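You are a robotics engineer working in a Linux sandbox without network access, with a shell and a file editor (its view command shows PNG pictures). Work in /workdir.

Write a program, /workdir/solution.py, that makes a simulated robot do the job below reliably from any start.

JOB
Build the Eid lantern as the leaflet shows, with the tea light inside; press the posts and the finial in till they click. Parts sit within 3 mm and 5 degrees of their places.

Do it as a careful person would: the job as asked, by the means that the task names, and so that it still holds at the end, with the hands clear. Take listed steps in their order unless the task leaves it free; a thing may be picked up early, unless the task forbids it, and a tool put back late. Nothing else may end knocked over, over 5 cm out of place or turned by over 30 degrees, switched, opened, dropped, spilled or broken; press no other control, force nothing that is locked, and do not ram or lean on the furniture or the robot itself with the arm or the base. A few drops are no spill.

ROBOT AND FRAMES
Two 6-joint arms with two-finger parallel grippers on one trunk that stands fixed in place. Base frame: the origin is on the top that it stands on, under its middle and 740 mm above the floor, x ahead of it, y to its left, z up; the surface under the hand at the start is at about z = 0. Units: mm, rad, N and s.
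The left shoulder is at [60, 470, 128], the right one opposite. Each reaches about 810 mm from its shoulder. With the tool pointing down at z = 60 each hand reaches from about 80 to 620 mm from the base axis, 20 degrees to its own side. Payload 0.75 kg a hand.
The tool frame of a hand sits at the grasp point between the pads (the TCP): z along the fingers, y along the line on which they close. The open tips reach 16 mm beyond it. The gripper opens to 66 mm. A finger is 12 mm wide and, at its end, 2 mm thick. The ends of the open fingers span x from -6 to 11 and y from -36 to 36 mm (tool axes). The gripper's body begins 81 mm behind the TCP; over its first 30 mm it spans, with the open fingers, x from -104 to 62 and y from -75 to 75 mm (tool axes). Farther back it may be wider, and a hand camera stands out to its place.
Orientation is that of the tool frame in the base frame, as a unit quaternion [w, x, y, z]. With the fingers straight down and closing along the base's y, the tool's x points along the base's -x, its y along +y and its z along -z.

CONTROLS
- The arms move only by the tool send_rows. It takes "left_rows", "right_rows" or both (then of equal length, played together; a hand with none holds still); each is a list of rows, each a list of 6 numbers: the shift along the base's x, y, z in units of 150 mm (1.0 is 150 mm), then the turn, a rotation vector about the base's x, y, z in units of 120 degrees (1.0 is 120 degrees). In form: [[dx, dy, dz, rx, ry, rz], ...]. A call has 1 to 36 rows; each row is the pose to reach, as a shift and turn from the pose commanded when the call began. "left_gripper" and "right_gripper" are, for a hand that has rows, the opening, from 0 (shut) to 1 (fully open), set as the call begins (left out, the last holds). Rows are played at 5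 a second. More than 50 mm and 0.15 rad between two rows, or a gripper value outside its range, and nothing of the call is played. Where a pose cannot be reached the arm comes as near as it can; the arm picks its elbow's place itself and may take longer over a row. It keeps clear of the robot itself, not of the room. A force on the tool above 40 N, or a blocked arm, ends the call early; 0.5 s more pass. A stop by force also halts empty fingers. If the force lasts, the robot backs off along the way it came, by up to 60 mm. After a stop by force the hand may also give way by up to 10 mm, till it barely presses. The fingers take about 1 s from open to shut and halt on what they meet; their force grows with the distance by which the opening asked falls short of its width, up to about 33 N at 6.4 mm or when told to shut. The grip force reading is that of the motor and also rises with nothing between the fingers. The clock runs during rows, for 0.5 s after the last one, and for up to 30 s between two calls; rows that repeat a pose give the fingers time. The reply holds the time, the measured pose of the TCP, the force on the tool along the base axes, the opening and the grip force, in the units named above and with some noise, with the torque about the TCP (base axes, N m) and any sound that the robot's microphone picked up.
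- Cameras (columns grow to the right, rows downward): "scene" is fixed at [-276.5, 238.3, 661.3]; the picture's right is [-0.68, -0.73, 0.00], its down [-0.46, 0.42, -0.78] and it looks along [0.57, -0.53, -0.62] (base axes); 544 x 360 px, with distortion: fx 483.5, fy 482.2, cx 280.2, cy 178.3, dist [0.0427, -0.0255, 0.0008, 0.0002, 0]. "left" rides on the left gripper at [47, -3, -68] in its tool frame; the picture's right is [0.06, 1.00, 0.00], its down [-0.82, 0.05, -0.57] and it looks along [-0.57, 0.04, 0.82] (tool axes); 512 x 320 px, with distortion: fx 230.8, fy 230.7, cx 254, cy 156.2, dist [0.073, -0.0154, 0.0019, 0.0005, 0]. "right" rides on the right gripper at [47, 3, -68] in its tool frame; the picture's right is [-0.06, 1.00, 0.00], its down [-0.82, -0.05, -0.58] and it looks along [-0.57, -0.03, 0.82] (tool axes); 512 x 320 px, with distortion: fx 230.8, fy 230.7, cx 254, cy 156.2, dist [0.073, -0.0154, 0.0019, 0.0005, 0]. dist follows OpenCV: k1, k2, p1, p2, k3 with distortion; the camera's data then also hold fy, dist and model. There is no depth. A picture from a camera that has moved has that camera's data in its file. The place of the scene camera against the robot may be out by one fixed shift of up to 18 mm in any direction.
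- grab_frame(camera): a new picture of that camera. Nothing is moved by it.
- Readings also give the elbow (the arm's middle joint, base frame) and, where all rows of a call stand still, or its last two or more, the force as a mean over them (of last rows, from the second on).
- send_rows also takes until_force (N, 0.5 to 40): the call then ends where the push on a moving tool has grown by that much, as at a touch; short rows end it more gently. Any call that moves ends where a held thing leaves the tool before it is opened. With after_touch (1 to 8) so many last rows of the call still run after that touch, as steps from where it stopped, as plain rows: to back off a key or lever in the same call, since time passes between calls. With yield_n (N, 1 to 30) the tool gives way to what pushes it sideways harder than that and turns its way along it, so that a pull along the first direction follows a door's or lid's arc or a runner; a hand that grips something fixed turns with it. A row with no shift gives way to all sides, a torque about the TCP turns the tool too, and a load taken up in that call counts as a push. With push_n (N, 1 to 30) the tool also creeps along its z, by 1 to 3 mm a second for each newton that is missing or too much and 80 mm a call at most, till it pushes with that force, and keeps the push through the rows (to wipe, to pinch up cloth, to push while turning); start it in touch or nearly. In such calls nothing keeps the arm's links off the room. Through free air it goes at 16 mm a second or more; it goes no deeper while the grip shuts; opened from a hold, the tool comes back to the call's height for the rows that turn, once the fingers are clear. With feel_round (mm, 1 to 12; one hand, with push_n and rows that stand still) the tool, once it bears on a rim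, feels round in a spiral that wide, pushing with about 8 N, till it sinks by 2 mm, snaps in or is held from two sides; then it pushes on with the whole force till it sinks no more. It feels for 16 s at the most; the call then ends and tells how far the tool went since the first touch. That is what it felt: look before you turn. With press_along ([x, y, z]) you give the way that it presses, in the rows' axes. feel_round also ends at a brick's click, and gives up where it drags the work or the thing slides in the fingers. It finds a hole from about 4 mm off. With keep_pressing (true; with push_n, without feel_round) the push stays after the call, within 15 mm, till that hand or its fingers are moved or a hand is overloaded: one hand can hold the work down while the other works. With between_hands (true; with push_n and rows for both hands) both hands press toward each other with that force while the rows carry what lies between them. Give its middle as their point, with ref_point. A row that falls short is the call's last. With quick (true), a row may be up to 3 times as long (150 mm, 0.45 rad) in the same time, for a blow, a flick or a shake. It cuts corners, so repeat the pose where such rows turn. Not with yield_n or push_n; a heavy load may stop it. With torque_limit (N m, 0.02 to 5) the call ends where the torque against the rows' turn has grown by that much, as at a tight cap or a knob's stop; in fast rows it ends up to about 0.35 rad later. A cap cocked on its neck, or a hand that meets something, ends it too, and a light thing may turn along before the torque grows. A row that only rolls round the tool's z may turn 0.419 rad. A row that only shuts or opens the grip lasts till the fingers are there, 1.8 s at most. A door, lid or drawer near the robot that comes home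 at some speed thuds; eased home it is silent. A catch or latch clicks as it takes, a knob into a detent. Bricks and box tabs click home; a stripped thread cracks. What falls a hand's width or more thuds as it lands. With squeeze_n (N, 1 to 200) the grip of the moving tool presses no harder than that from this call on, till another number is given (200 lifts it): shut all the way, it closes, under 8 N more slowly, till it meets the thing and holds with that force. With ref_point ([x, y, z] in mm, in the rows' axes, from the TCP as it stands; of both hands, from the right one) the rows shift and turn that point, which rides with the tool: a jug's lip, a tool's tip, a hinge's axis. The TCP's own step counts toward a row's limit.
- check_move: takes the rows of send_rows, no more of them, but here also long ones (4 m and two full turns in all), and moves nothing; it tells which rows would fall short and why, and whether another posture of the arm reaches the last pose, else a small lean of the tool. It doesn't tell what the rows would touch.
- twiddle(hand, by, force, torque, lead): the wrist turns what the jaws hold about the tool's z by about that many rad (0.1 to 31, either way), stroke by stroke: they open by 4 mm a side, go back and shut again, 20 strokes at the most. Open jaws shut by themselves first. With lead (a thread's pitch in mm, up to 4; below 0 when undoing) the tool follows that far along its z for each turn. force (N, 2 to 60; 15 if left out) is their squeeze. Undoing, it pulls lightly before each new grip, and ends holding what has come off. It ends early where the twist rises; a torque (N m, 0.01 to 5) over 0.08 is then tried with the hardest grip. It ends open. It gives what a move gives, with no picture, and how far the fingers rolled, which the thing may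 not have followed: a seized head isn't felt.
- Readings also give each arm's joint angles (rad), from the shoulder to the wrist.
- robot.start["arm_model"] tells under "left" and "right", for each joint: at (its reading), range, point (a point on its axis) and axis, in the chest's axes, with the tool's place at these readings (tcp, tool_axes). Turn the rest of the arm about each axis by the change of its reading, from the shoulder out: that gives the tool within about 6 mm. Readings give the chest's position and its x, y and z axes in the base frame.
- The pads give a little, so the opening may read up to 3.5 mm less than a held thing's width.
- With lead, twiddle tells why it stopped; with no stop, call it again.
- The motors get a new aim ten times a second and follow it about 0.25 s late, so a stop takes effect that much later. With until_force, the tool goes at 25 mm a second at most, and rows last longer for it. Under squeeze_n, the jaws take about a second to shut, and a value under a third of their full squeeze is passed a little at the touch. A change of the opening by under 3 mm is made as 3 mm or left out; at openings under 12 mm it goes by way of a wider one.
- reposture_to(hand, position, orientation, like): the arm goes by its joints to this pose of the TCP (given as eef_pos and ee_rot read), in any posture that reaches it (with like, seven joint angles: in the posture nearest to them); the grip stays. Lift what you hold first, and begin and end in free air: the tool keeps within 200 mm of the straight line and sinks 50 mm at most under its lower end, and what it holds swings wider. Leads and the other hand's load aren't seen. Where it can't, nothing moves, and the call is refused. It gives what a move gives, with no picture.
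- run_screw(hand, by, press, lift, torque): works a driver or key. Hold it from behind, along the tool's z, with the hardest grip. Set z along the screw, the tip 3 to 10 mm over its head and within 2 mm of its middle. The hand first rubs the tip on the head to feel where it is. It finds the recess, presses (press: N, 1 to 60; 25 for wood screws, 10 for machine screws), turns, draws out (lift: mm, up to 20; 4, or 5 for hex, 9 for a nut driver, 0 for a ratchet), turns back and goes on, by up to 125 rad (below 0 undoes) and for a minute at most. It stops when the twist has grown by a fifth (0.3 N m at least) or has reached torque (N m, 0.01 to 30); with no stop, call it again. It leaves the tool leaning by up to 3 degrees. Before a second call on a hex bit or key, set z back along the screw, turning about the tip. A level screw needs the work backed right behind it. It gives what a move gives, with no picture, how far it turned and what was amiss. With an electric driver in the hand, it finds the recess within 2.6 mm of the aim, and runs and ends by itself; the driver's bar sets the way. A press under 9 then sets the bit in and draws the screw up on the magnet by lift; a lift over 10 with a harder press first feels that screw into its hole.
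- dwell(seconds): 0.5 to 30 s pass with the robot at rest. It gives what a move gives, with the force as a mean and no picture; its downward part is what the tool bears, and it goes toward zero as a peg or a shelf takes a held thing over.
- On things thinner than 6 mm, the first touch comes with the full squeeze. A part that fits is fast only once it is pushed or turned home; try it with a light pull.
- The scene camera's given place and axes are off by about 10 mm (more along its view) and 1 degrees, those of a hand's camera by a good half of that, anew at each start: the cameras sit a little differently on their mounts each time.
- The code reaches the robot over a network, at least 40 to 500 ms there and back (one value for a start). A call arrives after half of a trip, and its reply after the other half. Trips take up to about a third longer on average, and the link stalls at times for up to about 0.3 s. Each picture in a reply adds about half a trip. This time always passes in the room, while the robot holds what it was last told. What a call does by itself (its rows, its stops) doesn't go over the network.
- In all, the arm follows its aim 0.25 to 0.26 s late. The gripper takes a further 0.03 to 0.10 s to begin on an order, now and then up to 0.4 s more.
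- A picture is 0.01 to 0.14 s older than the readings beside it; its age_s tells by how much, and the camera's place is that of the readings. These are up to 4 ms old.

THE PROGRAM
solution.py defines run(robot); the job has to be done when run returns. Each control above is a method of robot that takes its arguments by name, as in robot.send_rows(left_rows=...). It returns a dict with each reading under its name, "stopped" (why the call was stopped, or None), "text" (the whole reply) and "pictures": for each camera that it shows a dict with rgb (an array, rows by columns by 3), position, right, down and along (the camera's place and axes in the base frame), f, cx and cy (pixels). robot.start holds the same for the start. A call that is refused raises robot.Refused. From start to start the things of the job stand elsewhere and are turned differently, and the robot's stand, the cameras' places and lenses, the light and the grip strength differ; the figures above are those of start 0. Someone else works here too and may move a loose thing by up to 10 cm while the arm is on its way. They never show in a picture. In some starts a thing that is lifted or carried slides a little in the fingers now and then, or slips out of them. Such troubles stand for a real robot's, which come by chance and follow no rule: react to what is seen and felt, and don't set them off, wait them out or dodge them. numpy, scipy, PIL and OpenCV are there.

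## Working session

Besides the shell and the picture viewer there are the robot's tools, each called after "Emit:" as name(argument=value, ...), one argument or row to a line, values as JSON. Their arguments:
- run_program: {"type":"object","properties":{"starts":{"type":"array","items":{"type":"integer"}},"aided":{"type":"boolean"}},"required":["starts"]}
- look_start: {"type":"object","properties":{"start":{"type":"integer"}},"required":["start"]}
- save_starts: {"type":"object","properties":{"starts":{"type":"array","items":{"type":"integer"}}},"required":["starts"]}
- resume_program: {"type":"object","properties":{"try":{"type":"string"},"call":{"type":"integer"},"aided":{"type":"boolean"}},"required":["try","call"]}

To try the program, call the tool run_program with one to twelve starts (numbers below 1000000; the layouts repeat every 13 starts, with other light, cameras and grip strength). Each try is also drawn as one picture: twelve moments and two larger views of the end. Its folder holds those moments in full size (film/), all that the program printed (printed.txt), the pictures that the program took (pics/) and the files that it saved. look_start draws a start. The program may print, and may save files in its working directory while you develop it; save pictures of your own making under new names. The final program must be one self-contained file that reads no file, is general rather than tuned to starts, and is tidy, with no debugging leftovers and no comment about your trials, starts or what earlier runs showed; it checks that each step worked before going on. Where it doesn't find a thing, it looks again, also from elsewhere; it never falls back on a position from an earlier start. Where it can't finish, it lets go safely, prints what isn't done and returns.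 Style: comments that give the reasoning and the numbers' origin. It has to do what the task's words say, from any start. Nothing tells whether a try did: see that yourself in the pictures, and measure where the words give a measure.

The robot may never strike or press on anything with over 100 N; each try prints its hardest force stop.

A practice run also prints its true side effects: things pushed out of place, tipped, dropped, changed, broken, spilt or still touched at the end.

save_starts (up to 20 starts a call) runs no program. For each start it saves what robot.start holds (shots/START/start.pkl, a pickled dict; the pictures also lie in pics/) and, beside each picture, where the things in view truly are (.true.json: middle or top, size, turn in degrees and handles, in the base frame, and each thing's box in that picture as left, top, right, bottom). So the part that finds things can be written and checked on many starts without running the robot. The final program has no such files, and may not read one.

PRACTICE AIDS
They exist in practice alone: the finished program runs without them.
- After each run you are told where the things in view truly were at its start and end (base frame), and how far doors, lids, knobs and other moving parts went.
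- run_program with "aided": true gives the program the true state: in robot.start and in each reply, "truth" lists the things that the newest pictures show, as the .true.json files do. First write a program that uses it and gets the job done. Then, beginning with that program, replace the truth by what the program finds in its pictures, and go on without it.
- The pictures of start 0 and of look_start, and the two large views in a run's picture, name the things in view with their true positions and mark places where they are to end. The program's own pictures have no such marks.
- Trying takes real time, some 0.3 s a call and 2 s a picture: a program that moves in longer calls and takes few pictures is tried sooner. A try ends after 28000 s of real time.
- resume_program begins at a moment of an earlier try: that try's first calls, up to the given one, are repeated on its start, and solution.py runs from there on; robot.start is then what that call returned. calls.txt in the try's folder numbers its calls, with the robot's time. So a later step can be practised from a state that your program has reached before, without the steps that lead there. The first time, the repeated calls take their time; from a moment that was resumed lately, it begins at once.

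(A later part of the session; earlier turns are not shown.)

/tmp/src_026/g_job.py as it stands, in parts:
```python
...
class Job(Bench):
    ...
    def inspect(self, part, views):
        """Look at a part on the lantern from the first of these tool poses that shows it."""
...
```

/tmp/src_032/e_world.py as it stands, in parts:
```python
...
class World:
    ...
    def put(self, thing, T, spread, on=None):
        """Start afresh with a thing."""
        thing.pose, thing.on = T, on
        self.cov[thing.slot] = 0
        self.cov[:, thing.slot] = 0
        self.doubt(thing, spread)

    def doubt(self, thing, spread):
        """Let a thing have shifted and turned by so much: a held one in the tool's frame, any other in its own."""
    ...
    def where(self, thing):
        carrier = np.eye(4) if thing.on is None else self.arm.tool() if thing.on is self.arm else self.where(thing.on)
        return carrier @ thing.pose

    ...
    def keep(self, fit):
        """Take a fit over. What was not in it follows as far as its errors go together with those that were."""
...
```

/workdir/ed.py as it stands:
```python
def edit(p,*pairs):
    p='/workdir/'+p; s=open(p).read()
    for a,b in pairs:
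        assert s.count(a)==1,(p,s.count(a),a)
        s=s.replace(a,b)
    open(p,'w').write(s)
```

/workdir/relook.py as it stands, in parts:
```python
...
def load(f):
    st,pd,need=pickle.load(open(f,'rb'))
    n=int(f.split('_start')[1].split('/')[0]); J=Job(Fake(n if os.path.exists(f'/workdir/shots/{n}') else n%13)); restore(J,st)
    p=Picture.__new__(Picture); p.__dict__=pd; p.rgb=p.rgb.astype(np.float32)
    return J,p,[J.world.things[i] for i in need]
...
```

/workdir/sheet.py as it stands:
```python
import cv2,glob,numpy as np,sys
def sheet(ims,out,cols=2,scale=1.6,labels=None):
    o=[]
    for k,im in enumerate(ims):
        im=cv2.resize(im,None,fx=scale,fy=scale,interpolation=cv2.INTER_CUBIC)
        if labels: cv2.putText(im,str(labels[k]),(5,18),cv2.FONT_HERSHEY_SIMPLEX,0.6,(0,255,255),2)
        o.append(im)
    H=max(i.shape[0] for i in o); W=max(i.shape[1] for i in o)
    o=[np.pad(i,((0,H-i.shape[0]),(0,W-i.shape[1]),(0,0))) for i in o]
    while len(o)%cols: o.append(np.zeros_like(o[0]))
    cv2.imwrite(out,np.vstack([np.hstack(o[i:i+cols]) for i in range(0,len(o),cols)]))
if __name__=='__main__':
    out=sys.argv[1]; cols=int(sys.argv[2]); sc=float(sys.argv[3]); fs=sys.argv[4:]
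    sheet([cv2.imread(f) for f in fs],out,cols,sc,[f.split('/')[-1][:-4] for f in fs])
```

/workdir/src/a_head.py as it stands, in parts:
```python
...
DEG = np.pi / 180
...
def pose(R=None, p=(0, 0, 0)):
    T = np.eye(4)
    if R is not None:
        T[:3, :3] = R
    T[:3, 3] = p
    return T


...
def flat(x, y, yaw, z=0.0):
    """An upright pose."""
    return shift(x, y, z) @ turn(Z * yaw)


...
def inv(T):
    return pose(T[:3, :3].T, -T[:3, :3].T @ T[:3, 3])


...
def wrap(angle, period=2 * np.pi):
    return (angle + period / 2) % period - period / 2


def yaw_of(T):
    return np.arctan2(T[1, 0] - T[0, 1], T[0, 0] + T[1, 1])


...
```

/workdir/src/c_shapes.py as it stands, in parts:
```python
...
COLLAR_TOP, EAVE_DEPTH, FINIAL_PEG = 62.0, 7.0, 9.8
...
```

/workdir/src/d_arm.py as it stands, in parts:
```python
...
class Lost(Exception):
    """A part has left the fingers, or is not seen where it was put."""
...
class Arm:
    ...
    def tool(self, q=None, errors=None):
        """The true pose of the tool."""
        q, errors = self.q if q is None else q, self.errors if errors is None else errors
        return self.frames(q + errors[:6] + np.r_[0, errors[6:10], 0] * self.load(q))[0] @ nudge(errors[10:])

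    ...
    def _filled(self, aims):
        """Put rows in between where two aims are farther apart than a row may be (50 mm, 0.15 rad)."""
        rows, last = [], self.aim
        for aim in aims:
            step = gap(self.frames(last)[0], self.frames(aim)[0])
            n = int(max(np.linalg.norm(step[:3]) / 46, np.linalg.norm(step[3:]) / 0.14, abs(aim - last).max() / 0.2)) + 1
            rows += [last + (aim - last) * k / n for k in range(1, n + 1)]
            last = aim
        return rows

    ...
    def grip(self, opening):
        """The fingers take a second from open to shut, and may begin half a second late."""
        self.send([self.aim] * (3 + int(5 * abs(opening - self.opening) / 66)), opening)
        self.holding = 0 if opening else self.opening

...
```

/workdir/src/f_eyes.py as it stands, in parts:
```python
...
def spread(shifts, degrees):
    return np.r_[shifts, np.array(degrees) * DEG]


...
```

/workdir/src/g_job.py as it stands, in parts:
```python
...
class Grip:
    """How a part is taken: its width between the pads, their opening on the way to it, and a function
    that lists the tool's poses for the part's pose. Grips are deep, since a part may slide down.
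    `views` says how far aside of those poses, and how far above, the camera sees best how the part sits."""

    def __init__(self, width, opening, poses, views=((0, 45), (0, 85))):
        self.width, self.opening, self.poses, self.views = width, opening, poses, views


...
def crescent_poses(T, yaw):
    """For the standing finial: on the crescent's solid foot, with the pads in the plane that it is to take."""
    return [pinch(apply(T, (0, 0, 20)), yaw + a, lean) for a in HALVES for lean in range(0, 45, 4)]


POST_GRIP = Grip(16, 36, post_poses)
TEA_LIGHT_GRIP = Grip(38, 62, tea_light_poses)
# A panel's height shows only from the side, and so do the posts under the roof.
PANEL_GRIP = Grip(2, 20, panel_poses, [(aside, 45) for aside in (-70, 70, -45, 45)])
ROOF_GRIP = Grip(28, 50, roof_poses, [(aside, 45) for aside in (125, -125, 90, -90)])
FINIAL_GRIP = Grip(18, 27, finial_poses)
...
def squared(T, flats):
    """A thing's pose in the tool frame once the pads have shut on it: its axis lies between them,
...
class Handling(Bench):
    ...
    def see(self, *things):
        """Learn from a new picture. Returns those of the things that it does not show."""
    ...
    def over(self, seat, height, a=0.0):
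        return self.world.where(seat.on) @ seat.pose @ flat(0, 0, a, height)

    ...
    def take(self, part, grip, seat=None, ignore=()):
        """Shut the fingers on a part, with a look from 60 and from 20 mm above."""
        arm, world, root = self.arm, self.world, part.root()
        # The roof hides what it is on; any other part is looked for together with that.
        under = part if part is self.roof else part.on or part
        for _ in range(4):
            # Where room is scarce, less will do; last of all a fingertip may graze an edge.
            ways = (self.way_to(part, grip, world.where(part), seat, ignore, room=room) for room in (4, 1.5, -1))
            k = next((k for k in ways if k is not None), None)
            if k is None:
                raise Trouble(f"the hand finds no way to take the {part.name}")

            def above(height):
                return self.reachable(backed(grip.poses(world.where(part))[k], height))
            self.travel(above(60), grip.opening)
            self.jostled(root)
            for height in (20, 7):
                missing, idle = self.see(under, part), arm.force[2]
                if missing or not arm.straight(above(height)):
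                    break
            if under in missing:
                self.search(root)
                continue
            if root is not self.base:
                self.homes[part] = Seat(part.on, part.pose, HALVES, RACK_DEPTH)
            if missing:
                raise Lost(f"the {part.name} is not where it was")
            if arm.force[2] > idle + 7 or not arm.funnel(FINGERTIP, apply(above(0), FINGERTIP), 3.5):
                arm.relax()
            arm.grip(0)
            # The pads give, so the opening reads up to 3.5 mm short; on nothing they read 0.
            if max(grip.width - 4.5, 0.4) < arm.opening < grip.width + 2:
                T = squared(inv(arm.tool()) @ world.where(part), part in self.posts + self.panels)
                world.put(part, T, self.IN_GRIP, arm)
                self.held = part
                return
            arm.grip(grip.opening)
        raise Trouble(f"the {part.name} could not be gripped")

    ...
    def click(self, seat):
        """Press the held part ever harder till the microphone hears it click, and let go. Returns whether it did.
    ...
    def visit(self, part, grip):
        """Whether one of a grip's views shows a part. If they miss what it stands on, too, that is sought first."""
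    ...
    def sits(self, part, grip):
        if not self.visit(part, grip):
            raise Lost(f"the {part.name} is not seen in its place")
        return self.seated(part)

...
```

```bash
cd /workdir && sed -n 290,530p src/g_job.py; cat devhooks.py res.sh ev.sh x_res.py
```

```text
            missing = self.hover(seat, seat.turns[k], looks)
            if seat.on in missing:
                self.search(seat.on.root())
            if missing:
                continue
            tip = apply(part.pose, (0, 0, low))
            for height, give in ((seat.rim + 1.5, 6), (goal, 2.5)):
                freely = arm.funnel(tip, apply(self.over(seat, height + low), (0, aside, 0)), 2.5, give)
            if newtons:
                arm.push(tip, newtons)
            world.doubt(part, self.IN_GRIP)
            self.jostled(seat.on.root())
            self.see(part) if part is self.roof else self.see(seat.on, part)
            height, tips = apply(inv(self.over(seat, 0)) @ arm.tool(), [part.pose[:3, 3], FINGERTIP])[:, 2]
            if (newtons or freely) and (height < max(seat.rim - 3.5, (seat.rim + goal) / 2) or tips < seat.rim + 1.5):
                return seat.turns[k]
            arm.relax()
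            arm.straight(raised(arm.tool(), max(seat.rim - height, 0) + 15), 10, free=False)
        raise Trouble(f"the {part.name} does not go into its place")

    def click(self, seat):
        """Press the held part ever harder till the microphone hears it click, and let go. Returns whether it did.
        The force is taken off slowly, since a jerk can pop the part out again."""
        arm, part = self.arm, self.held
        place = inv(self.world.where(seat.on)) @ self.world.where(part)
        for newtons in range(12, 31, 4):
            if arm.clicks <= self.earlier_clicks:
                arm.push(part.pose[:3, 3], newtons)
        arm.relax(10)
        arm.grip(36)
        clicked = arm.clicks > self.earlier_clicks
        self.let_go(seat.pose if clicked else place, seat.on, 36, self.FAST if clicked else self.DROPPED / 2)
        return clicked

    def shove(self, part):
        """Push a small part that the hand can't take toward more room, with the shut fingertips."""
        arm, T = self.arm, self.world.where(part)
        corners, obstacles = apply(T, part.shape.corners), self.obstacles([part])
        floor = corners[:, 2].min()
        middle = np.r_[(corners.min(0) + corners.max(0))[:2] / 2, floor + 5]
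        standing = obstacles[obstacles[:, 2] > floor + 3]

        def room(p):
            """Tall things count as nearer, and so do the ends of the arm's reach and of the area."""
            away = np.linalg.norm(standing[:, :2] - p[:2], axis=1) - 0.6 * np.minimum(standing[:, 2] - floor, 120)
            return min(away.min(), 480 - np.linalg.norm((p - arm.shoulder)[:2]), *(p[:2] - self.AREA[0] - 40))
        shoves = []
        for way in (about_z(a)[:, 0] for a in ALL_ROUND):
            free = itertools.takewhile(lambda s: part.shape.distance(apply(inv(T), standing - way * s)) > -1.5,
                                       range(10, 81, 10))
            shoves += [(room(middle + way * s), s, way) for s in list(free)[-1:] if s >= 30]
        tilts = [(0, 0)] + [(s * a, 0) for a in (20, 38) for s in (1, -1)] + [(0, s * a) for a in (20, 42) for s in (1, -1)]
        hands = [aimed(a, lean * DEG, roll * DEG) @ shift(*-FINGERTIP) for a in ALL_ROUND[::2] for lean, roll in tilts]
        for _, length, way in sorted(shoves, key=lambda shove: -shove[0]):
            behind = ((middle - corners) @ way).max() + 12
            starts = [shift(*middle - way * behind) @ hand for hand in hands]

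            def suits(k):
                stops = [shift(*way * s) @ starts[k] for s in np.linspace(0, length + 12, 9)]
                return all(arm.joints_for(U) is not None and self.clearance(U, standing, 0) > 1 for U in stops)
            k = self.best(starts, 0, standing, 1, suits=suits)
            if k is not None:
                self.travel(raised(starts[k], 35), 0)
                self.see(part)
                start = shift(*apply(self.world.where(part) @ inv(T), middle) - middle) @ starts[k]
                arm.straight(raised(start, 7))
                arm.funnel(FINGERTIP, apply(start, FINGERTIP), 3.5)
                arm.straight(shift(*way * (length + 12)) @ start, 10, free=False)
                self.rise(45)
                return self.search(part)

    def visit(self, part, grip):
        """Whether one of a grip's views shows a part. If they miss what it stands on, too, that is sought first."""
        missing = []
        for _ in range(2):
            if part.on in missing:
                self.search(part.root())
            for aside, height in grip.views:
                views = [self.reachable(raised(T, height) @ shift(y=aside)) for T in grip.poses(self.world.where(part))]
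                k = self.best(views, self.arm.opening, self.obstacles(), headroom=0)
                if k is not None:
                    self.travel(views[k])
                    missing = self.see(part.on, part)
                    if not missing:
                        return True
        return False

    def seated(self, part):
        """Whether a part was last seen within 2.5 mm and 3 degrees of its seat."""
        off = inv(self.seats[part].pose) @ part.pose
        return part.on is self.seats[part].on and np.linalg.norm(off[:3, 3]) < 2.5 and tilt_of(off) < 3 * DEG

    def sits(self, part, grip):
        if not self.visit(part, grip):
            raise Lost(f"the {part.name} is not seen in its place")
        return self.seated(part)

    def recover(self, part, grip):
        """Find a lost part. Near its slot in the rack or near its seat, it may have dropped into that."""
        last, self.held = self.world.where(part)[:2, 3], None
        self.world.put(part, self.world.where(part), self.DROPPED)
        self.rise(45)
        for seat in (self.homes.get(part), self.seats[part]):
            if seat and seat.on and np.linalg.norm(self.over(seat, 0)[:2, 3] - last) < 40:
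                self.world.put(part, seat.pose, self.DROPPED, seat.on)
                if self.visit(part, grip):
                    return
        self.search(part)


# ---------------------------------------------------------------- the job

class Job(Handling):
    def plan(self):
        """Every part's seat, in the leaflet's order.

        The hand will stand the finial up pointing square to the green panels, and its wrist can't do
        that along the line from the shoulder. So the purple panels are to face more nearly that way."""
        x, y, _ = abs(apply(inv(self.base.pose), self.arm.shoulder))
        purple = 0.0 if y > x else 90 * DEG
        self.seats = {post: Seat(self.base, socket, QUARTERS, PEG_LENGTH) for post, socket in zip(self.posts, SOCKETS)}
        self.seats[self.tea_light] = Seat(self.base, shift(z=BASE_TOP), QUARTERS, RING_HEIGHT)
        panels = sorted(self.panels, key=lambda panel: panel.shape is not PANELS["purple"])
        for panel, side in zip(panels, purple + QUARTERS[[0, 2, 1, 3]]):
            self.seats[panel] = Seat(self.base, turn(Z * side) @ shift(y=42, z=BASE_TOP), HALVES, POST_LENGTH)
        self.seats[self.roof] = Seat(self.base, shift(z=POST_TOP - EAVE_DEPTH), QUARTERS, EAVE_DEPTH)
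        self.seats[self.finial] = Seat(self.roof, flat(0, 0, purple + 90 * DEG, COLLAR_TOP), HALVES, FINIAL_PEG)

    @property
    def crescent_grip(self):
        return Grip(3, 28, lambda T: crescent_poses(T, yaw_of(self.over(self.seats[self.finial], 0))))

    def free(self, part):
        """Move a small part aside if the hand won't be able to take it once the earlier parts are in."""
        grip, anyhow = (FINIAL_GRIP, FINIAL_ANYHOW) if part is self.finial else (TEA_LIGHT_GRIP, TEA_LIGHT_ANYHOW)
        order = list(self.seats)
        earlier = [t for t in order[:order.index(part)] if t.root() is not self.base]
        coming = [apply(self.over(self.seats[t], 0), t.shape.cloud()) for t in earlier]
        if self.way_to(part, grip, self.world.where(part), None, earlier, coming) is None:
            self.pick(part, anyhow)
            self.lay(self.free_spot(grip, earlier, coming))
        return True

    def set_post(self, post):
        seat = self.seats[post]
        if self.seated(post):
            self.take(post, POST_GRIP)
        else:
            self.pick(post, POST_GRIP, seat)
            self.enter(seat, 36, 5, 8)
        return self.click(seat)

    def set_tea_light(self, light):
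        """Square to the base, the hand's body passes between the posts."""
        seat = self.seats[light]
        square_on = Grip(38, 52, lambda T: tea_light_poses(T, yaw_of(self.base.pose) + QUARTERS, height=9))
        if not self.seated(light):
            if light.on is self.base:
                self.pick(light, square_on, ignore=self.posts)
            else:
                self.free(light)
                self.pick(light, TEA_LIGHT_GRIP)
            # It is round, so it is counted as turned the way that the hand holds it.
            light.pose = light.pose @ turn(Z * -yaw_of(aimed(0) @ light.pose))
            self.enter(seat, 44, 0.5, 3, ignore=self.posts + [self.base])
            self.let_go(seat.pose, self.base, 45, spread([1, 1, 2], [3, 3, 0.01]))
        return self.sits(light, square_on)

    def set_panel(self, panel):
        arm, world, seat = self.arm, self.world, self.seats[panel]
        if not self.seated(panel):
            self.pick(panel, PANEL_GRIP, seat)
            a = self.enter(seat, 2, POST_LENGTH - 14, 0)
            # It goes down till it stands, or till the fingers are about to meet a post.
            posts = np.vstack([apply(world.where(post), POST.cloud()) for post in self.posts])
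            lowest = next(h for h in range(0, 200, 2)
                          if self.clearance(self.over(seat, h, a) @ inv(panel.pose), posts, load=False) > 1)
            arm.funnel(panel.pose[:3, 3], self.over(seat, lowest + 1)[:3, 3], 15, 6)
            self.let_go(seat.pose, self.base, 16, spread([0.3, 0.3, 3], [0.2, 0.2, 0.2]))
        return self.sits(panel, PANEL_GRIP)

    def set_roof(self, roof):
        """The roof hides the lantern from the hand's camera, so that is looked at from both sides."""
        seat = self.seats[roof]
        if not self.seated(roof):
            self.pick(roof, ROOF_GRIP, seat)
            self.enter(seat, 50, 0, 4, ((110, 35), (-110, 35)))
            self.let_go(seat.pose, self.base, 44, spread([1.5, 1.5, 2.5], [2, 2, 1.5]))
        return self.sits(roof, ROOF_GRIP)

    def set_finial(self, finial):
        """The grip that stands it up holds it from the side, where the wrist gives way under a press.
        So it is only stood in its hole. Then flat pads on the crescent turn it true, and press it from above."""
        seat, world = self.seats[finial], self.world
        if finial.on is None:
            self.free(finial)
            roughly = Seat(seat.on, seat.pose, np.add.outer(HALVES, np.arange(-30, 31, 15) * DEG).ravel(), seat.rim)
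            self.pick(finial, FINIAL_GRIP, roughly)
            world.doubt(finial, spread([0, 0, 0], [4, 1, 2]))
            a = self.enter(roughly, 20, 3, 3)
            self.let_go(seat.pose @ flat(0, 0, a, 1), seat.on, 36, spread([0.3, 0.3, 1], [1.5, 1.5, 4]))
        self.take(finial, self.crescent_grip)
        if not self.click(seat):
            return False
        world.doubt(finial, spread([0, 0, 0], [0, 0, 3]))
        return self.sits(finial, self.crescent_grip) and abs(wrap(yaw_of(inv(seat.pose) @ finial.pose), np.pi)) < 4 * DEG

    def steps(self):
        """What is to be done, as (step, part, the part's usual grip)."""
        kinds = {POST: (self.set_post, POST_GRIP), TEA_LIGHT: (self.set_tea_light, TEA_LIGHT_GRIP),
                 ROOF: (self.set_roof, ROOF_GRIP), FINIAL: (self.set_finial, self.crescent_grip)}
        steps = [(self.free, self.tea_light, TEA_LIGHT_GRIP), (self.free, self.finial, FINIAL_GRIP)]
        for part in self.seats:
            step, grip = kinds.get(part.shape, (self.set_panel, PANEL_GRIP))
            steps.append((step, part, grip))
        return steps

    def do(self, step, part, grip):
        """Repeat a step till it works. A part that is lost on the way is found again. After any other trouble
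        a held part is put back, to be taken afresh, and a small one that lies badly is pushed elsewhere."""
        self.earlier_clicks, troubles, last = self.arm.clicks, 0, None
        for _ in range(12):
            try:
                if isinstance(last, Lost):
                    self.recover(part, grip)
                elif self.held:
                    self.put_back()
                elif last and part in (self.tea_light, self.finial) and part.on is None:
                    self.shove(part)
                last = None
                if step(part):
                    return
            except Lost as loss:
                last = loss
            except Trouble as trouble:
                last, troubles = trouble, troubles + 1
                if troubles == 6:
                    raise
        raise Trouble(f"the {part.name} does not stay in its place")


# ======== development only
import pickle, os, time, traceback, copy
np.set_printoptions(precision=2, suppress=True, linewidth=200)
class Rec:
    def __init__(s, robot): s.r=robot; s.start=robot.start; s.Refused=robot.Refused; s.n=0; s.last=None; s.truth=robot.start.get('truth'); s.t=0; s.npic=0
    def watch(s):
        seen=s.__dict__.setdefault('seen',{})
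        for t in s.truth:
            if any(k in t['name'] for k in ('base','rack','roof','tea','finial','board')):
                c=np.array(t['centre']); old=seen.get(t['name']); J=DEV['job']
                held=J is not None and J.held is not None and J.held.name.split()[0] in t['name']
                if old is not None and not held and not old[1] and np.linalg.norm(c-old[0])>8: log('!! MOVED',t['name'],old[0],'->',c,'yaw',t['yaw'],'tilt',t['tilt'])
                seen[t['name']]=(c,held)
    def __getattr__(s,name):
        if name.startswith('__'): raise AttributeError(name)
        def call(**kw):
            s.n+=1; r=getattr(s.r,name)(**kw)
            if r.get('truth'):
                s.truth=r['truth']; s.watch()
            if name=='grab_frame': s.npic+=1
            s.t=r.get('t',s.t); s.last=r
            return r
        return call
LOG=open('log.txt','w'); DEV={'verbose':True,'draw':True,'job':None,'point':None}
def log(*a): print(*a,file=LOG,flush=True)
def hook(cls,name):
    def deco(f):
        old=getattr(cls,name)
        setattr(cls,name,lambda s,*a,**k:f(old,s,*a,**k))
    return deco
def rel(J):
    """held thing against the base, else the tool in the world"""
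    if J is None: return ''
    if J.held is not None and J.base.pose is not None:
        T=inv(J.base.pose)@J.world.where(J.held); v=six(turn(Z*-(yaw_of(T)-wrap(yaw_of(T),np.pi/2)))@T)
        return 'held %s %s'%(T[:3,3],v[3:]/DEG)
    return 'tool %s'%J.arm.tool()[:3,3].round(1)
@hook(Arm,'send')
def _(old,s,aims,opening=None,**k):
    import sys
    try: ok=old(s,aims,opening,**k)
    except Lost:
        log('%3d %6.1f !! LOST'%(s.robot.n,s.robot.t),DEV['job'].held and DEV['job'].held.name,rel(DEV['job']),'o%.1f'%s.opening,s.stopped,s.robot.last['text'].partition('heard')[2][:40]); raise
    r=s.robot.last
    extra=[l for l in r['text'].split('\n') if not l.startswith(('t:','left_','right_','chest','right joints'))]
    f=sys._getframe(2); who=f.f_code.co_name
    if who=='follow': who=f.f_back.f_code.co_name
    if s.side=='right': log('%3d %6.1f %-8s'%(s.robot.n,s.robot.t,who),rel(DEV['job']),'F',s.force.round(1),'o%.1f'%s.opening,s.stopped or '',' '.join(extra)[:200])
    return ok
def overlay(fit,pic,scale=2):
    im=(255*np.clip(pic.rgb/255,0,1)**0.75).astype(np.uint8)[:,:,::-1]
    im=cv2.resize(im,None,fx=scale,fy=scale,interpolation=cv2.INTER_CUBIC)
    for i,m in fit.marks.items():
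        if not len(m.points): continue
        T=fit.items[i][2]; g,w=m.choose(T,1.5); uv=pic.project(apply(T,m.points))
        for p,ww in zip(uv,w):
            cv2.circle(im,tuple(int(v) for v in ((p+0.5)*scale-0.5)*16),12,(0,255,0) if ww>0.15 else (0,0,255),-1,cv2.LINE_AA,4)
    return im
def state(J):
    W=J.world; idx=lambda o: None if o is None else 'arm' if o is J.arm else W.things.index(o)
    return copy.deepcopy(dict(arm={k:v for k,v in J.arm.__dict__.items() if k!='robot'},cov=W.cov,last_q=W.last_q,leaflet=J.leaflet,held=idx(J.held),
        things=[(t.name,t.pose,idx(t.on)) for t in W.things],extra={k:v for k,v in J.__dict__.items() if k in ('purple_way',)},seats=[(idx(t),idx(s.on),s.pose,s.turns,s.rim) for t,s in J.seats.items()],homes=[(idx(t),idx(s.on),s.pose,s.turns,s.rim) for t,s in J.homes.items()]))
def restore(J,st):
    st=copy.deepcopy(st); W=J.world; J.arm.__dict__.update(st['arm']); W.cov,W.last_q,J.leaflet=np.pad(st['cov'],(0,len(W.cov)-len(st['cov']))),st['last_q'],st['leaflet']
    ref=lambda i: None if i is None else J.arm if i=='arm' else W.things[i]
    for t,(name,T,on) in zip(W.things,st['things']):
        t.name,t.pose,t.on=name,T,ref(on)
        if 'panel' in name: t.shape=PANELS[name.split()[0]]
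    J.held=ref(st['held']); J.__dict__.update(st['extra']); J.seats={ref(t):Seat(ref(o),*r) for t,o,*r in st.get('seats',[])}; J.homes={ref(t):Seat(ref(o),*r) for t,o,*r in st.get('homes',[])}
def checkpoint(J,tag):
    n=J.robot.n; pickle.dump(state(J),open('cp_%s.pkl'%tag,'wb')); log('== checkpoint',tag,'call',n,'t',J.robot.t)
@hook(World,'fit')
def _(old,s,pic,wanted,*a,**k):
    fit=old(s,pic,wanted,*a,**k); DEV['fit']=fit
    return fit
@hook(Bench,'study')
def _(old,s,pic,*needed):
    n=s.robot.n; before=rel(s); held=None if s.held is None else s.held.pose.copy()
    fresh=s.robot.last is not None and 'pictures' in s.robot.last and not hasattr(pic,'n'); pic.n=n
    if DEV['draw'] and fresh and s.finial.pose is not None:
        p=copy.copy(pic); p._maps={}; p.rgb=pic.rgb.astype(np.float16)
        pickle.dump((state(s),p.__dict__,[s.world.things.index(t) for t in needed]),open('look_%03d.pkl'%n,'wb'))
    missing=old(s,pic,*needed); fit=DEV['fit']
    if s.finial.pose is not None:
        log('%3d   look'%n,' '.join('%s %.2f/%d'%(t.name[:6],fit.shares[t],fit.counts[t]) for t in fit.shares if fit.counts[t]),'s%.1f'%fit.surprise,
            'MISSING %s'%[t.name for t in missing] if missing else '','' if held is None else 'grip %s'%(gap(held,s.held.pose)*[1,1,1,57.3,57.3,57.3]),'->',rel(s))
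        if DEV['draw']: cv2.imwrite('fit_%03d.jpg'%n,overlay(fit,pic))
    return missing
@hook(Handling,'follow_slide')
def _(old,s,pic):
    a=s.held.pose; old(s,pic)
    if s.held.pose is not a: log('%3d   !! SLIDE'%s.robot.n,s.held.name,gap(a,s.held.pose)*[1,1,1,57.3,57.3,57.3])
@hook(Bench,'search')
def _(old,s,thing,*a,**k):
    log('%3d   !! SEARCH'%s.robot.n,thing.name); r=old(s,thing,*a,**k); log('   found',thing.name,six(s.world.where(thing))*[1,1,1,57.3,57.3,57.3]); return r
@hook(Handling,'sits')
def _(old,s,part,*a,**k):
    ok=old(s,part,*a,**k); log('  seated' if ok else '  !! NOT seated',part.name,six(inv(s.seats[part].pose)@part.pose)*[1,1,1,57.3,57.3,57.3]); return ok
@hook(Trouble,'__init__')
def _(old,s,*a):
    old(s,*a); log('   !! %s'%type(s).__name__,*a)
@hook(Lost,'__init__')
def _(old,s,*a):
    old(s,*a)
    if 'fingers' not in a[0]: log('   !! Lost',*a)
@hook(Handling,'shove')
def _(old,s,part):
    log('   !! SHOVE',part.name,part.pose[:3,3]); old(s,part); log('   shoved to',part.pose[:3,3])
@hook(Job,'set_finial')
def _(old,s,F):
    ok=old(s,F); v=six(inv(s.seats[F].pose)@F.pose)*[1,1,1,57.3,57.3,57.3]; v[5]=wrap(yaw_of(inv(s.seats[F].pose)@F.pose),np.pi)/DEG; log('  finial seen',v); print('finial seen yaw %.1f'%v[5],ok); return ok
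def begin(robot,resume=None):
    J=Job(Rec(robot)); DEV['job']=J
    if resume:
        st=pickle.load(open(resume,'rb')); restore(J,st[0] if isinstance(st,tuple) else st)
    return J
#!/bin/bash
# res.sh RUN_startS CP [experiment]: build for resuming after checkpoint CP; prints the call
c=$(grep "== checkpoint $2" runs/$1/log.txt | awk '{print $5}')
f=$(( 10#${2/survey/-1} + 1 )) 2>/dev/null || f=0
echo "RESUME='/workdir/runs/$1/cp_$2.pkl'; CALL=$c; FIRST=$f" > /tmp/x_cfg.py
./build.sh /tmp/x_cfg.py ${3:-x_res.py}; echo "try $1 call $c"
#!/bin/bash
# events and attempts per step of a run
for d in runs/$1_start*; do
 echo -n "${d#runs/}: "; awk '/== checkpoint/{if($3!="survey"&&$3>="02")printf "%d",n; n=0} /look/&&prev~/inch|push/{n++} !/!!/{prev=$0}' $d/log.txt; echo " $(cat $d/printed.txt | head -3 | cut -c1-200)"
 grep -h "!!\|MISSING\|pop\|thud" $d/log.txt | sed -e 's/  */ /g' -e 's/look .*MISSING/MISSING/' -e 's/grip.*//' | cut -c1-${2:-120} | sed 's/^/      /'
done
def run(robot):
    J=begin(robot,RESUME); J.robot.n=CALL
    try:
        for n,(step,part,grip) in list(enumerate(J.steps()))[FIRST:]:
            J.do(step,part,grip); checkpoint(J,'%02d'%n)
    except Exception as e:
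        log(traceback.format_exc()); print('FAILED',repr(e))
```

```bash
cd /workdir && ls runs | tail -12 && grep -n "look\|!!\|finial" runs/034_start25/log.txt | cut -c1-220 | tail -40; ls runs/034_start25/*.jpg
```

```text
030_start8
031_start13
032_start13
032_start17
032_start19
033_start21
033_start22
033_start23
033_start24
033_start25
033_start30
034_start25
2:369   look finial 0.78/64 s3.0   -> tool [ 158.6 -173.6   81.9]
4:371   look finial 0.68/121 s3.4   -> tool [ 172.5 -170.8   35.8]
13:380   !! SLIDE finial [-1.99  0.07  1.57  1.13 -0.59 -3.79]
14:380   look roof 0.94/201 finial 0.73/114 s3.5  grip [ 1.61 -0.59 -2.42  4.84  0.62 -0.11] -> held [  2.27  -2.7  209.27] [ 1.02 -0.23  7.12]
16:382   !! SLIDE finial [ 0.47  0.58 -0.28  0.82  0.85 -1.44]
17:382   look roof 0.97/207 finial 0.80/113 s2.5  grip [ 0.28  0.   -0.41  0.37  0.16 -0.13] -> held [  2.75  -3.2  195.04] [-0.02  0.28  1.9 ]
29:394   look roof 0.97/239 finial 0.71/115 s1.0  grip [ 0.04 -0.01 -0.43  0.01 -0.54  0.  ] -> held [  1.24   0.1  178.49] [0.53 0.33 1.77]
34:399   look roof 0.98/328 finial 0.58/67 s3.0   -> tool [ 280.5 -199.4  269.7]
36:401   look roof 0.95/361 s1.2 MISSING ['finial']  -> tool [ 276.5 -197.3  229. ]
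37:401   look roof 0.95/363 s0.4 MISSING ['finial']  -> tool [ 276.5 -197.3  229. ]
38:   !! Lost the finial is not where it was
41:404   look roof 0.96/347 finial 0.60/80 s2.7   -> tool [ 282.6 -200.7  251.5]
43:406   look roof 0.98/328 finial 0.58/67 s0.8   -> tool [ 280.  -198.6  268.6]
45:408   look roof 0.95/357 finial 0.52/90 s1.5   -> tool [ 278.5 -198.2  228.8]
57:420   look roof 0.97/348 s0.6 MISSING ['finial']  -> tool [ 280.2 -199.1  252.9]
58:420   look roof 0.97/347 s0.3 MISSING ['finial']  -> tool [ 280.2 -199.1  252.9]
60:422   look roof 0.98/283 s1.6 MISSING ['finial']  -> tool [ 279.2 -198.7  293.5]
61:422   look roof 0.98/283 s0.5 MISSING ['finial']  -> tool [ 279.2 -198.8  293.6]
63:424   look roof 0.97/346 finial 0.59/71 s0.5   -> tool [ 280.2 -201.   253.8]
64:  seated finial [-0.02  0.01  0.01  0.   -0.   -0.9 ]
65:  finial seen [-0.02  0.01  0.01  0.   -0.   -0.9 ]
runs/034_start25/fit_369.jpg
runs/034_start25/fit_371.jpg
runs/034_start25/fit_380.jpg
runs/034_start25/fit_382.jpg
runs/034_start25/fit_394.jpg
runs/034_start25/fit_399.jpg
runs/034_start25/fit_401.jpg
runs/034_start25/fit_404.jpg
runs/034_start25/fit_406.jpg
runs/034_start25/fit_408.jpg
runs/034_start25/fit_420.jpg
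runs/034_start25/fit_422.jpg
runs/034_start25/fit_424.jpg
```

```bash
cd /workdir && python3 sheet.py /tmp/s.png 2 0.75 runs/034_start25/fit_399.jpg runs/034_start25/fit_408.jpg runs/034_start25/fit_424.jpg runs/034_start25/fit_420.jpg; cat relook.py
```

```text
from dev import *
import os
_c=os.getcwd(); os.chdir('/workdir/tmp'); exec(open('/workdir/devhooks.py').read().split("@hook(Arm,'send')")[0]); 
_h=open('/workdir/devhooks.py').read(); exec(_h[_h.index('def overlay'):_h.index("@hook(World,'fit')")]); os.chdir(_c)
def load(f):
    st,pd,need=pickle.load(open(f,'rb'))
    n=int(f.split('_start')[1].split('/')[0]); J=Job(Fake(n if os.path.exists(f'/workdir/shots/{n}') else n%13)); restore(J,st)
    p=Picture.__new__(Picture); p.__dict__=pd; p.rgb=p.rgb.astype(np.float32)
    return J,p,[J.world.things[i] for i in need]
if __name__=='__main__':
    ims=[]; x0,y0,x1,y1,sc=map(int,sys.argv[1].split(','))
    for f in sys.argv[2:]:
        J,p,need=load(f); fit=J.world.fit(p,J.with_load(*need))
        print(f[-7:-4],' '.join('%s %.2f/%d'%(t.name[:6],fit.shares[t],fit.counts[t]) for t in fit.shares if fit.counts[t]),'s%.1f'%fit.surprise)
        ims.append(overlay(fit,p,sc)[y0*sc:y1*sc,x0*sc:x1*sc])
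    sheet(ims,'/workdir/tmp/s.png',min(len(ims),max(1,1600//((x1-x0)*sc))),1)
```

View /tmp/s.png

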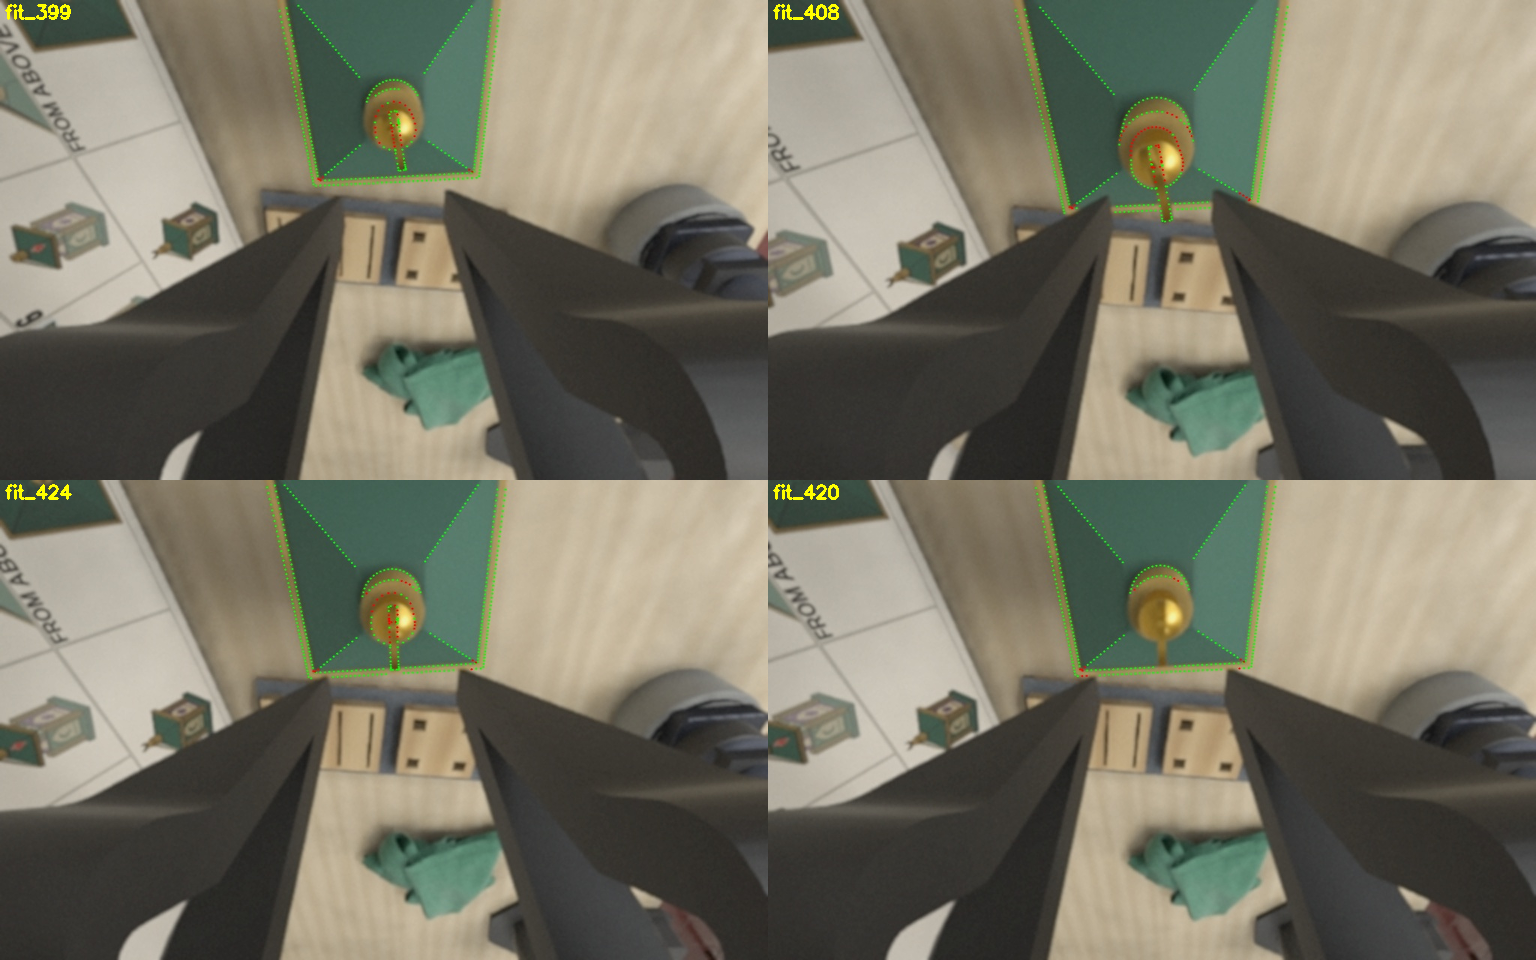

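```bash
cd /workdir && cat dev.py | head -40; cat > t_stand.py <<'E'
from relook import *
import glob
res={0:[],1:[]}
for f in sorted(glob.glob('runs/03[0-4]_*/look_*.pkl')):
    st,pd,need=pickle.load(open(f,'rb'))
    names=[st['things'][i][0] for i in need]
    if 'roof' not in names or st['held'] is not None: continue
    J,p,need=load(f)
    there=J.finial.on is J.roof
    W=J.world
    W.keep(W.fit(p,[J.roof]))
    T=J.finial.pose if there else flat(0,0,0,COLLAR_TOP)
    out=[]
    for sp in (spread([0.3,0.3,1],[1.5,1.5,4]),J.DROPPED,J.DROPPED+J.sweep_spread[J.finial]*0.6):
        W.put(J.finial,T,sp,J.roof)
        fit=W.fit(p,[J.roof,J.finial]); out.append((round(fit.shares[J.finial],2),fit.counts[J.finial]))
    res[there].append([o[0] for o in out])
    if there: print(f[5:],out)
for k in res:
    a=np.array(res[k]); print(k,len(a),a.min(0),np.median(a,0),np.percentile(a,90,axis=0),a.max(0))
E
python3 t_stand.py
```

```text
import glob, pickle, sys, json
for f in sorted(glob.glob('/workdir/src/*.py')):
    exec(compile(open(f).read(), f, 'exec'))
np.set_printoptions(precision=2, suppress=True, linewidth=200)
from sheet import sheet
def qmat(q): return Rotation.from_quat([q[1],q[2],q[3],q[0]]).as_matrix()
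def draw(fit, pic, scale=3, crop=None, gamma=0.75):
    im=(255*np.clip(pic.rgb/255,0,1)**gamma).astype(np.uint8)[:,:,::-1]
    im=cv2.resize(im,None,fx=scale,fy=scale,interpolation=cv2.INTER_CUBIC)
    for i,m in fit.marks.items():
        if m.picture is not pic or not len(m.points): continue
        T=fit.items[i][2]
        g,w=m.choose(T,1.5); uv=pic.project(apply(T,m.points))
        for p,ww in zip(uv,w):
            c=tuple(int(v) for v in ((p+0.5)*scale-0.5)*16)
            cv2.circle(im,c,16,(0,255,0) if ww>0.15 else (0,0,255),-1,cv2.LINE_AA,4)
    if crop is not None:
        x0,y0,x1,y1=[int(c*scale) for c in crop]; im=im[y0:y1,x0:x1]
    return im
def resid(fit):
    out=[]
    for i,m in fit.marks.items():
        T=fit.items[i][2]; g,w=m.choose(T,1.5); r=g; k=w>0.15
        out.append(r[k])
    r=np.concatenate(out); return float(np.sqrt(np.mean(r**2))) if len(r) else 0
class Fake:
    def __init__(s,n): s.start=pickle.load(open(f'/workdir/shots/{n}/start.pkl','rb'))
def survey_data(n):
    f=sorted(glob.glob(f'/workdir/runs/01[23]_start{n}/out.pkl'))[-1]
    return pickle.load(open(f,'rb'))
def setup(n,D=None):
    D=survey_data(n) if D is None else D
    R=Arm(Fake(n),'right')
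    R.gains=table_gains([d['data']['rgb'] for d in D[:5]])
    P=[]
    for d in D:
        class G:
            def grab_frame(s,camera): return {'pictures':{'right':d['data']}}
        R.robot=G(); R.read=d['read']; R.q=d['q']; R.opening=d['opening']
        P.append(R.look())
034_start25/look_399.pkl [(np.float64(0.58), 67), (np.float64(0.65), 66), (np.float64(0.61), 66)]
034_start25/look_401.pkl [(np.float64(0.51), 91), (np.float64(0.51), 90), (np.float64(0.51), 91)]
034_start25/look_404.pkl [(np.float64(0.56), 80), (np.float64(0.59), 80), (np.float64(0.55), 83)]
034_start25/look_406.pkl [(np.float64(0.57), 67), (np.float64(0.56), 66), (np.float64(0.55), 67)]
034_start25/look_408.pkl [(np.float64(0.52), 90), (np.float64(0.57), 90), (np.float64(0.53), 90)]
034_start25/look_420.pkl [(np.float64(0.49), 79), (np.float64(0.47), 76), (np.float64(0.46), 78)]
034_start25/look_422.pkl [(np.float64(0.41), 61), (np.float64(0.38), 60), (np.float64(0.53), 59)]
034_start25/look_424.pkl [(np.float64(0.49), 74), (np.float64(0.49), 73), (np.float64(0.49), 76)]
0 42 [0. 0. 0.] [0.11 0.2  0.39] [0.2  0.31 0.52] [0.26 0.42 0.9 ]
1 8 [0.41 0.38 0.46] [0.52 0.54 0.53] [0.57 0.61 0.57] [0.58 0.65 0.61]
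```

```bash
cd /workdir && cp -r src /tmp/src_034 && cat ed.py && cat > /tmp/e1.py <<'E'
from ed import edit
import inspect; print(inspect.signature(edit))
E
PYTHONPATH=. python3 /tmp/e1.py; awk 'length>120{print FILENAME": "FNR": "length}' src/*.py
```

```text
def edit(p,*pairs):
    p='/workdir/'+p; s=open(p).read()
    for a,b in pairs:
        assert s.count(a)==1,(p,s.count(a),a)
        s=s.replace(a,b)
    open(p,'w').write(s)
(p, *pairs)
src/d_arm.py: 177: 121
src/g_job.py: 341: 124
src/g_job.py: 495: 121
```

```bash
cd /workdir && cat > /tmp/e1.py <<'E'
from ed import edit
edit('src/d_arm.py',('''            n = int(max(np.linalg.norm(step[:3]) / 46, np.linalg.norm(step[3:]) / 0.14, abs(aim - last).max() / 0.2)) + 1
''','''            shares = np.linalg.norm(step[:3]) / 46, np.linalg.norm(step[3:]) / 0.14, abs(aim - last).max() / 0.2
            n = int(max(shares)) + 1
'''))
edit('src/g_job.py',
('''    """How a part is taken: its width between the pads, their opening on the way to it, and a function
    that lists the tool's poses for the part's pose. Grips are deep, since a part may slide down.
    `views` says how far aside of those poses, and how far above, the camera sees best how the part sits."""

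    def __init__(self, width, opening, poses, views=((0, 45), (0, 85))):
        self.width, self.opening, self.poses, self.views = width, opening, poses, views
''','''    """How a part is taken: its width between the pads, their opening on the way to it, a function that
    lists the tool's poses for the part's pose, and whether the pads lie on flat faces. Grips are deep, since
    a part may slide down. `views` says how far aside of those poses, and above, the camera sees how it sits."""

    def __init__(self, width, opening, poses, flats=False, views=((0, 45), (0, 85))):
        self.width, self.opening, self.poses, self.flats, self.views = width, opening, poses, flats, views
'''),
('POST_GRIP = Grip(16, 36, post_poses)','POST_GRIP = Grip(16, 36, post_poses, True)'),
('Grip(2, 20, panel_poses, [(aside','Grip(2, 20, panel_poses, True, [(aside'),
('Grip(28, 50, roof_poses, [(aside','Grip(28, 50, roof_poses, False, [(aside'),
('''        # The roof hides what it is on; any other part is looked for together with that.
        under = part if part is self.roof else part.on or part
''','''        # A part is looked for together with what it is on. But the roof hides that, and on the roof
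        # the finial hardly shows from above, gold on gold.
        under = part if part is self.roof else part.on or part
        sought = (under,) if under is self.roof else (under, part)
'''),
('self.see(under, part), arm.force[2]','self.see(*sought), arm.force[2]'),
('''                T = squared(inv(arm.tool()) @ world.where(part), part in self.posts + self.panels)
                world.put(part, T, self.IN_GRIP, arm)
''','''                world.put(part, squared(inv(arm.tool()) @ world.where(part), grip.flats), self.IN_GRIP, arm)
'''),
('''        tilts = [(0, 0)] + [(s * a, 0) for a in (20, 38) for s in (1, -1)] + [(0, s * a) for a in (20, 42) for s in (1, -1)]
''','''        tilts = [(lean, 0) for lean in (0, 20, -20, 38, -38)] + [(0, roll) for roll in (20, -20, 42, -42)]
'''),
('''        return Grip(3, 28, lambda T: crescent_poses(T, yaw_of(self.over(self.seats[self.finial], 0))))
''','''        return Grip(3, 28, lambda T: crescent_poses(T, yaw_of(self.over(self.seats[self.finial], 0))), True,
                    [(aside, 40) for aside in (100, -100, 70, -70)])
'''),
('''        self.take(finial, self.crescent_grip)
        if not self.click(seat):
            return False
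        world.doubt(finial, spread([0, 0, 0], [0, 0, 3]))
        return self.sits(finial, self.crescent_grip) and abs(wrap(yaw_of(inv(seat.pose) @ finial.pose), np.pi)) < 4 * DEG
''','''        if not self.visit(finial, self.crescent_grip):
            raise Lost("the finial does not stand in its hole")
        self.take(finial, self.crescent_grip)
        if not self.click(seat):
            return False
        world.doubt(finial, spread([0, 0, 0], [0, 0, 3]))
        return self.sits(finial, self.crescent_grip) and abs(wrap(yaw_of(inv(seat.pose) @ finial.pose), np.pi)) < 0.08
'''),
)
E
PYTHONPATH=. python3 /tmp/e1.py; ./res.sh 033_start22 11
```

```text
1983 solution.py
try 033_start22 call 325
```

Emit:
resume_program(
  try="033_start22",
  call=325,
  aided=true,
)

```text
start 22: the program ran to its end; ended at 596 s after 56 calls; force stops 0; side effects: none; picture: runs/035_start22/film.png
truly, at the start (base frame, mm): lantern base middle [367.0, -228.0, 11.0], turned 6.0 degrees; green lantern panel middle [350.0, -14.0, 57.0], turned -79.0 degrees; purple lantern panel middle [317.0, -20.0, 57.0], turned -79.0 degrees; purple lantern panel middle [250.0, -34.0, 57.0], turned -79.0 degrees; green lantern panel middle [283.0, -27.0, 57.0], turned -79.0 degrees; battery tea light middle [239.0, -374.0, 26.0], turned 86.0 degrees; lantern roof middle [387.0, -434.0, 39.0], turned 162.0 degrees; lantern post middle [141.0, -27.0, 65.0], turned -79.0 degrees; lantern post middle [152.0, -82.0, 65.0], turned -79.0 degrees; lantern post middle [195.0, -16.0, 65.0], turned -79.0 degrees; lantern post middle [206.0, -71.0, 65.0], turned -79.0 degrees; crescent finial middle [270.0, -523.0, 9.0], turned 141.0 degrees; lantern parts board middle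 [280.0, -409.0, 10.0], turned -90.0 degrees; green t-shirt middle [304.0, 208.0, 23.0], its own corners (two of the hem, then the upper outer ends) [[215.0, 188.0, 2.0], [285.0, 129.0, 15.0], [359.0, 120.0, 11.0], [269.0, 309.0, 1.0]], the middle of its top edge [411.0, 175.0, 14.0], 24% lying open; lantern leaflet middle [619.0, -220.0, 133.0], turned -90.0 degrees
truly, at the end (base frame, mm): lantern base middle [366.0, -229.0, 11.0], turned 2.0 degrees; green lantern panel middle [364.0, -187.0, 67.0], turned -178.0 degrees; purple lantern panel middle [324.0, -231.0, 67.0], turned -88.0 degrees; lantern roof middle [365.0, -228.0, 142.0], turned -177.0 degrees; lantern post middle [326.0, -272.0, 62.0], turned -178.0 degrees; lantern post middle [322.0, -188.0, 62.0], turned -178.0 degrees; lantern post middle [406.0, -185.0, 62.0], turned -177.0 degrees; crescent finial middle [365.0, -228.0, 186.0], turned -178.0 degrees; lantern parts rack middle [240.0, -36.0, 11.0], turned -79.0 degrees; lantern leaflet middle [619.0, -220.0, 133.0], turned -90.0 degrees; green t-shirt middle [304.0, 208.0, 23.0], its own corners (two of the hem, then the upper outer ends) [[215.0, 188.0, 2.0], [285.0, 129.0, 15.0], [359.0, 120.0, 11.0], [269.0, 309.0, 1.0]], the middle of its top edge [411.0, 175.0, 14.0], 24% lying open; lantern parts board middle [280.0, -409.0, 10.0], turned -90.0 degrees
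finial seen yaw 2.9 True
```

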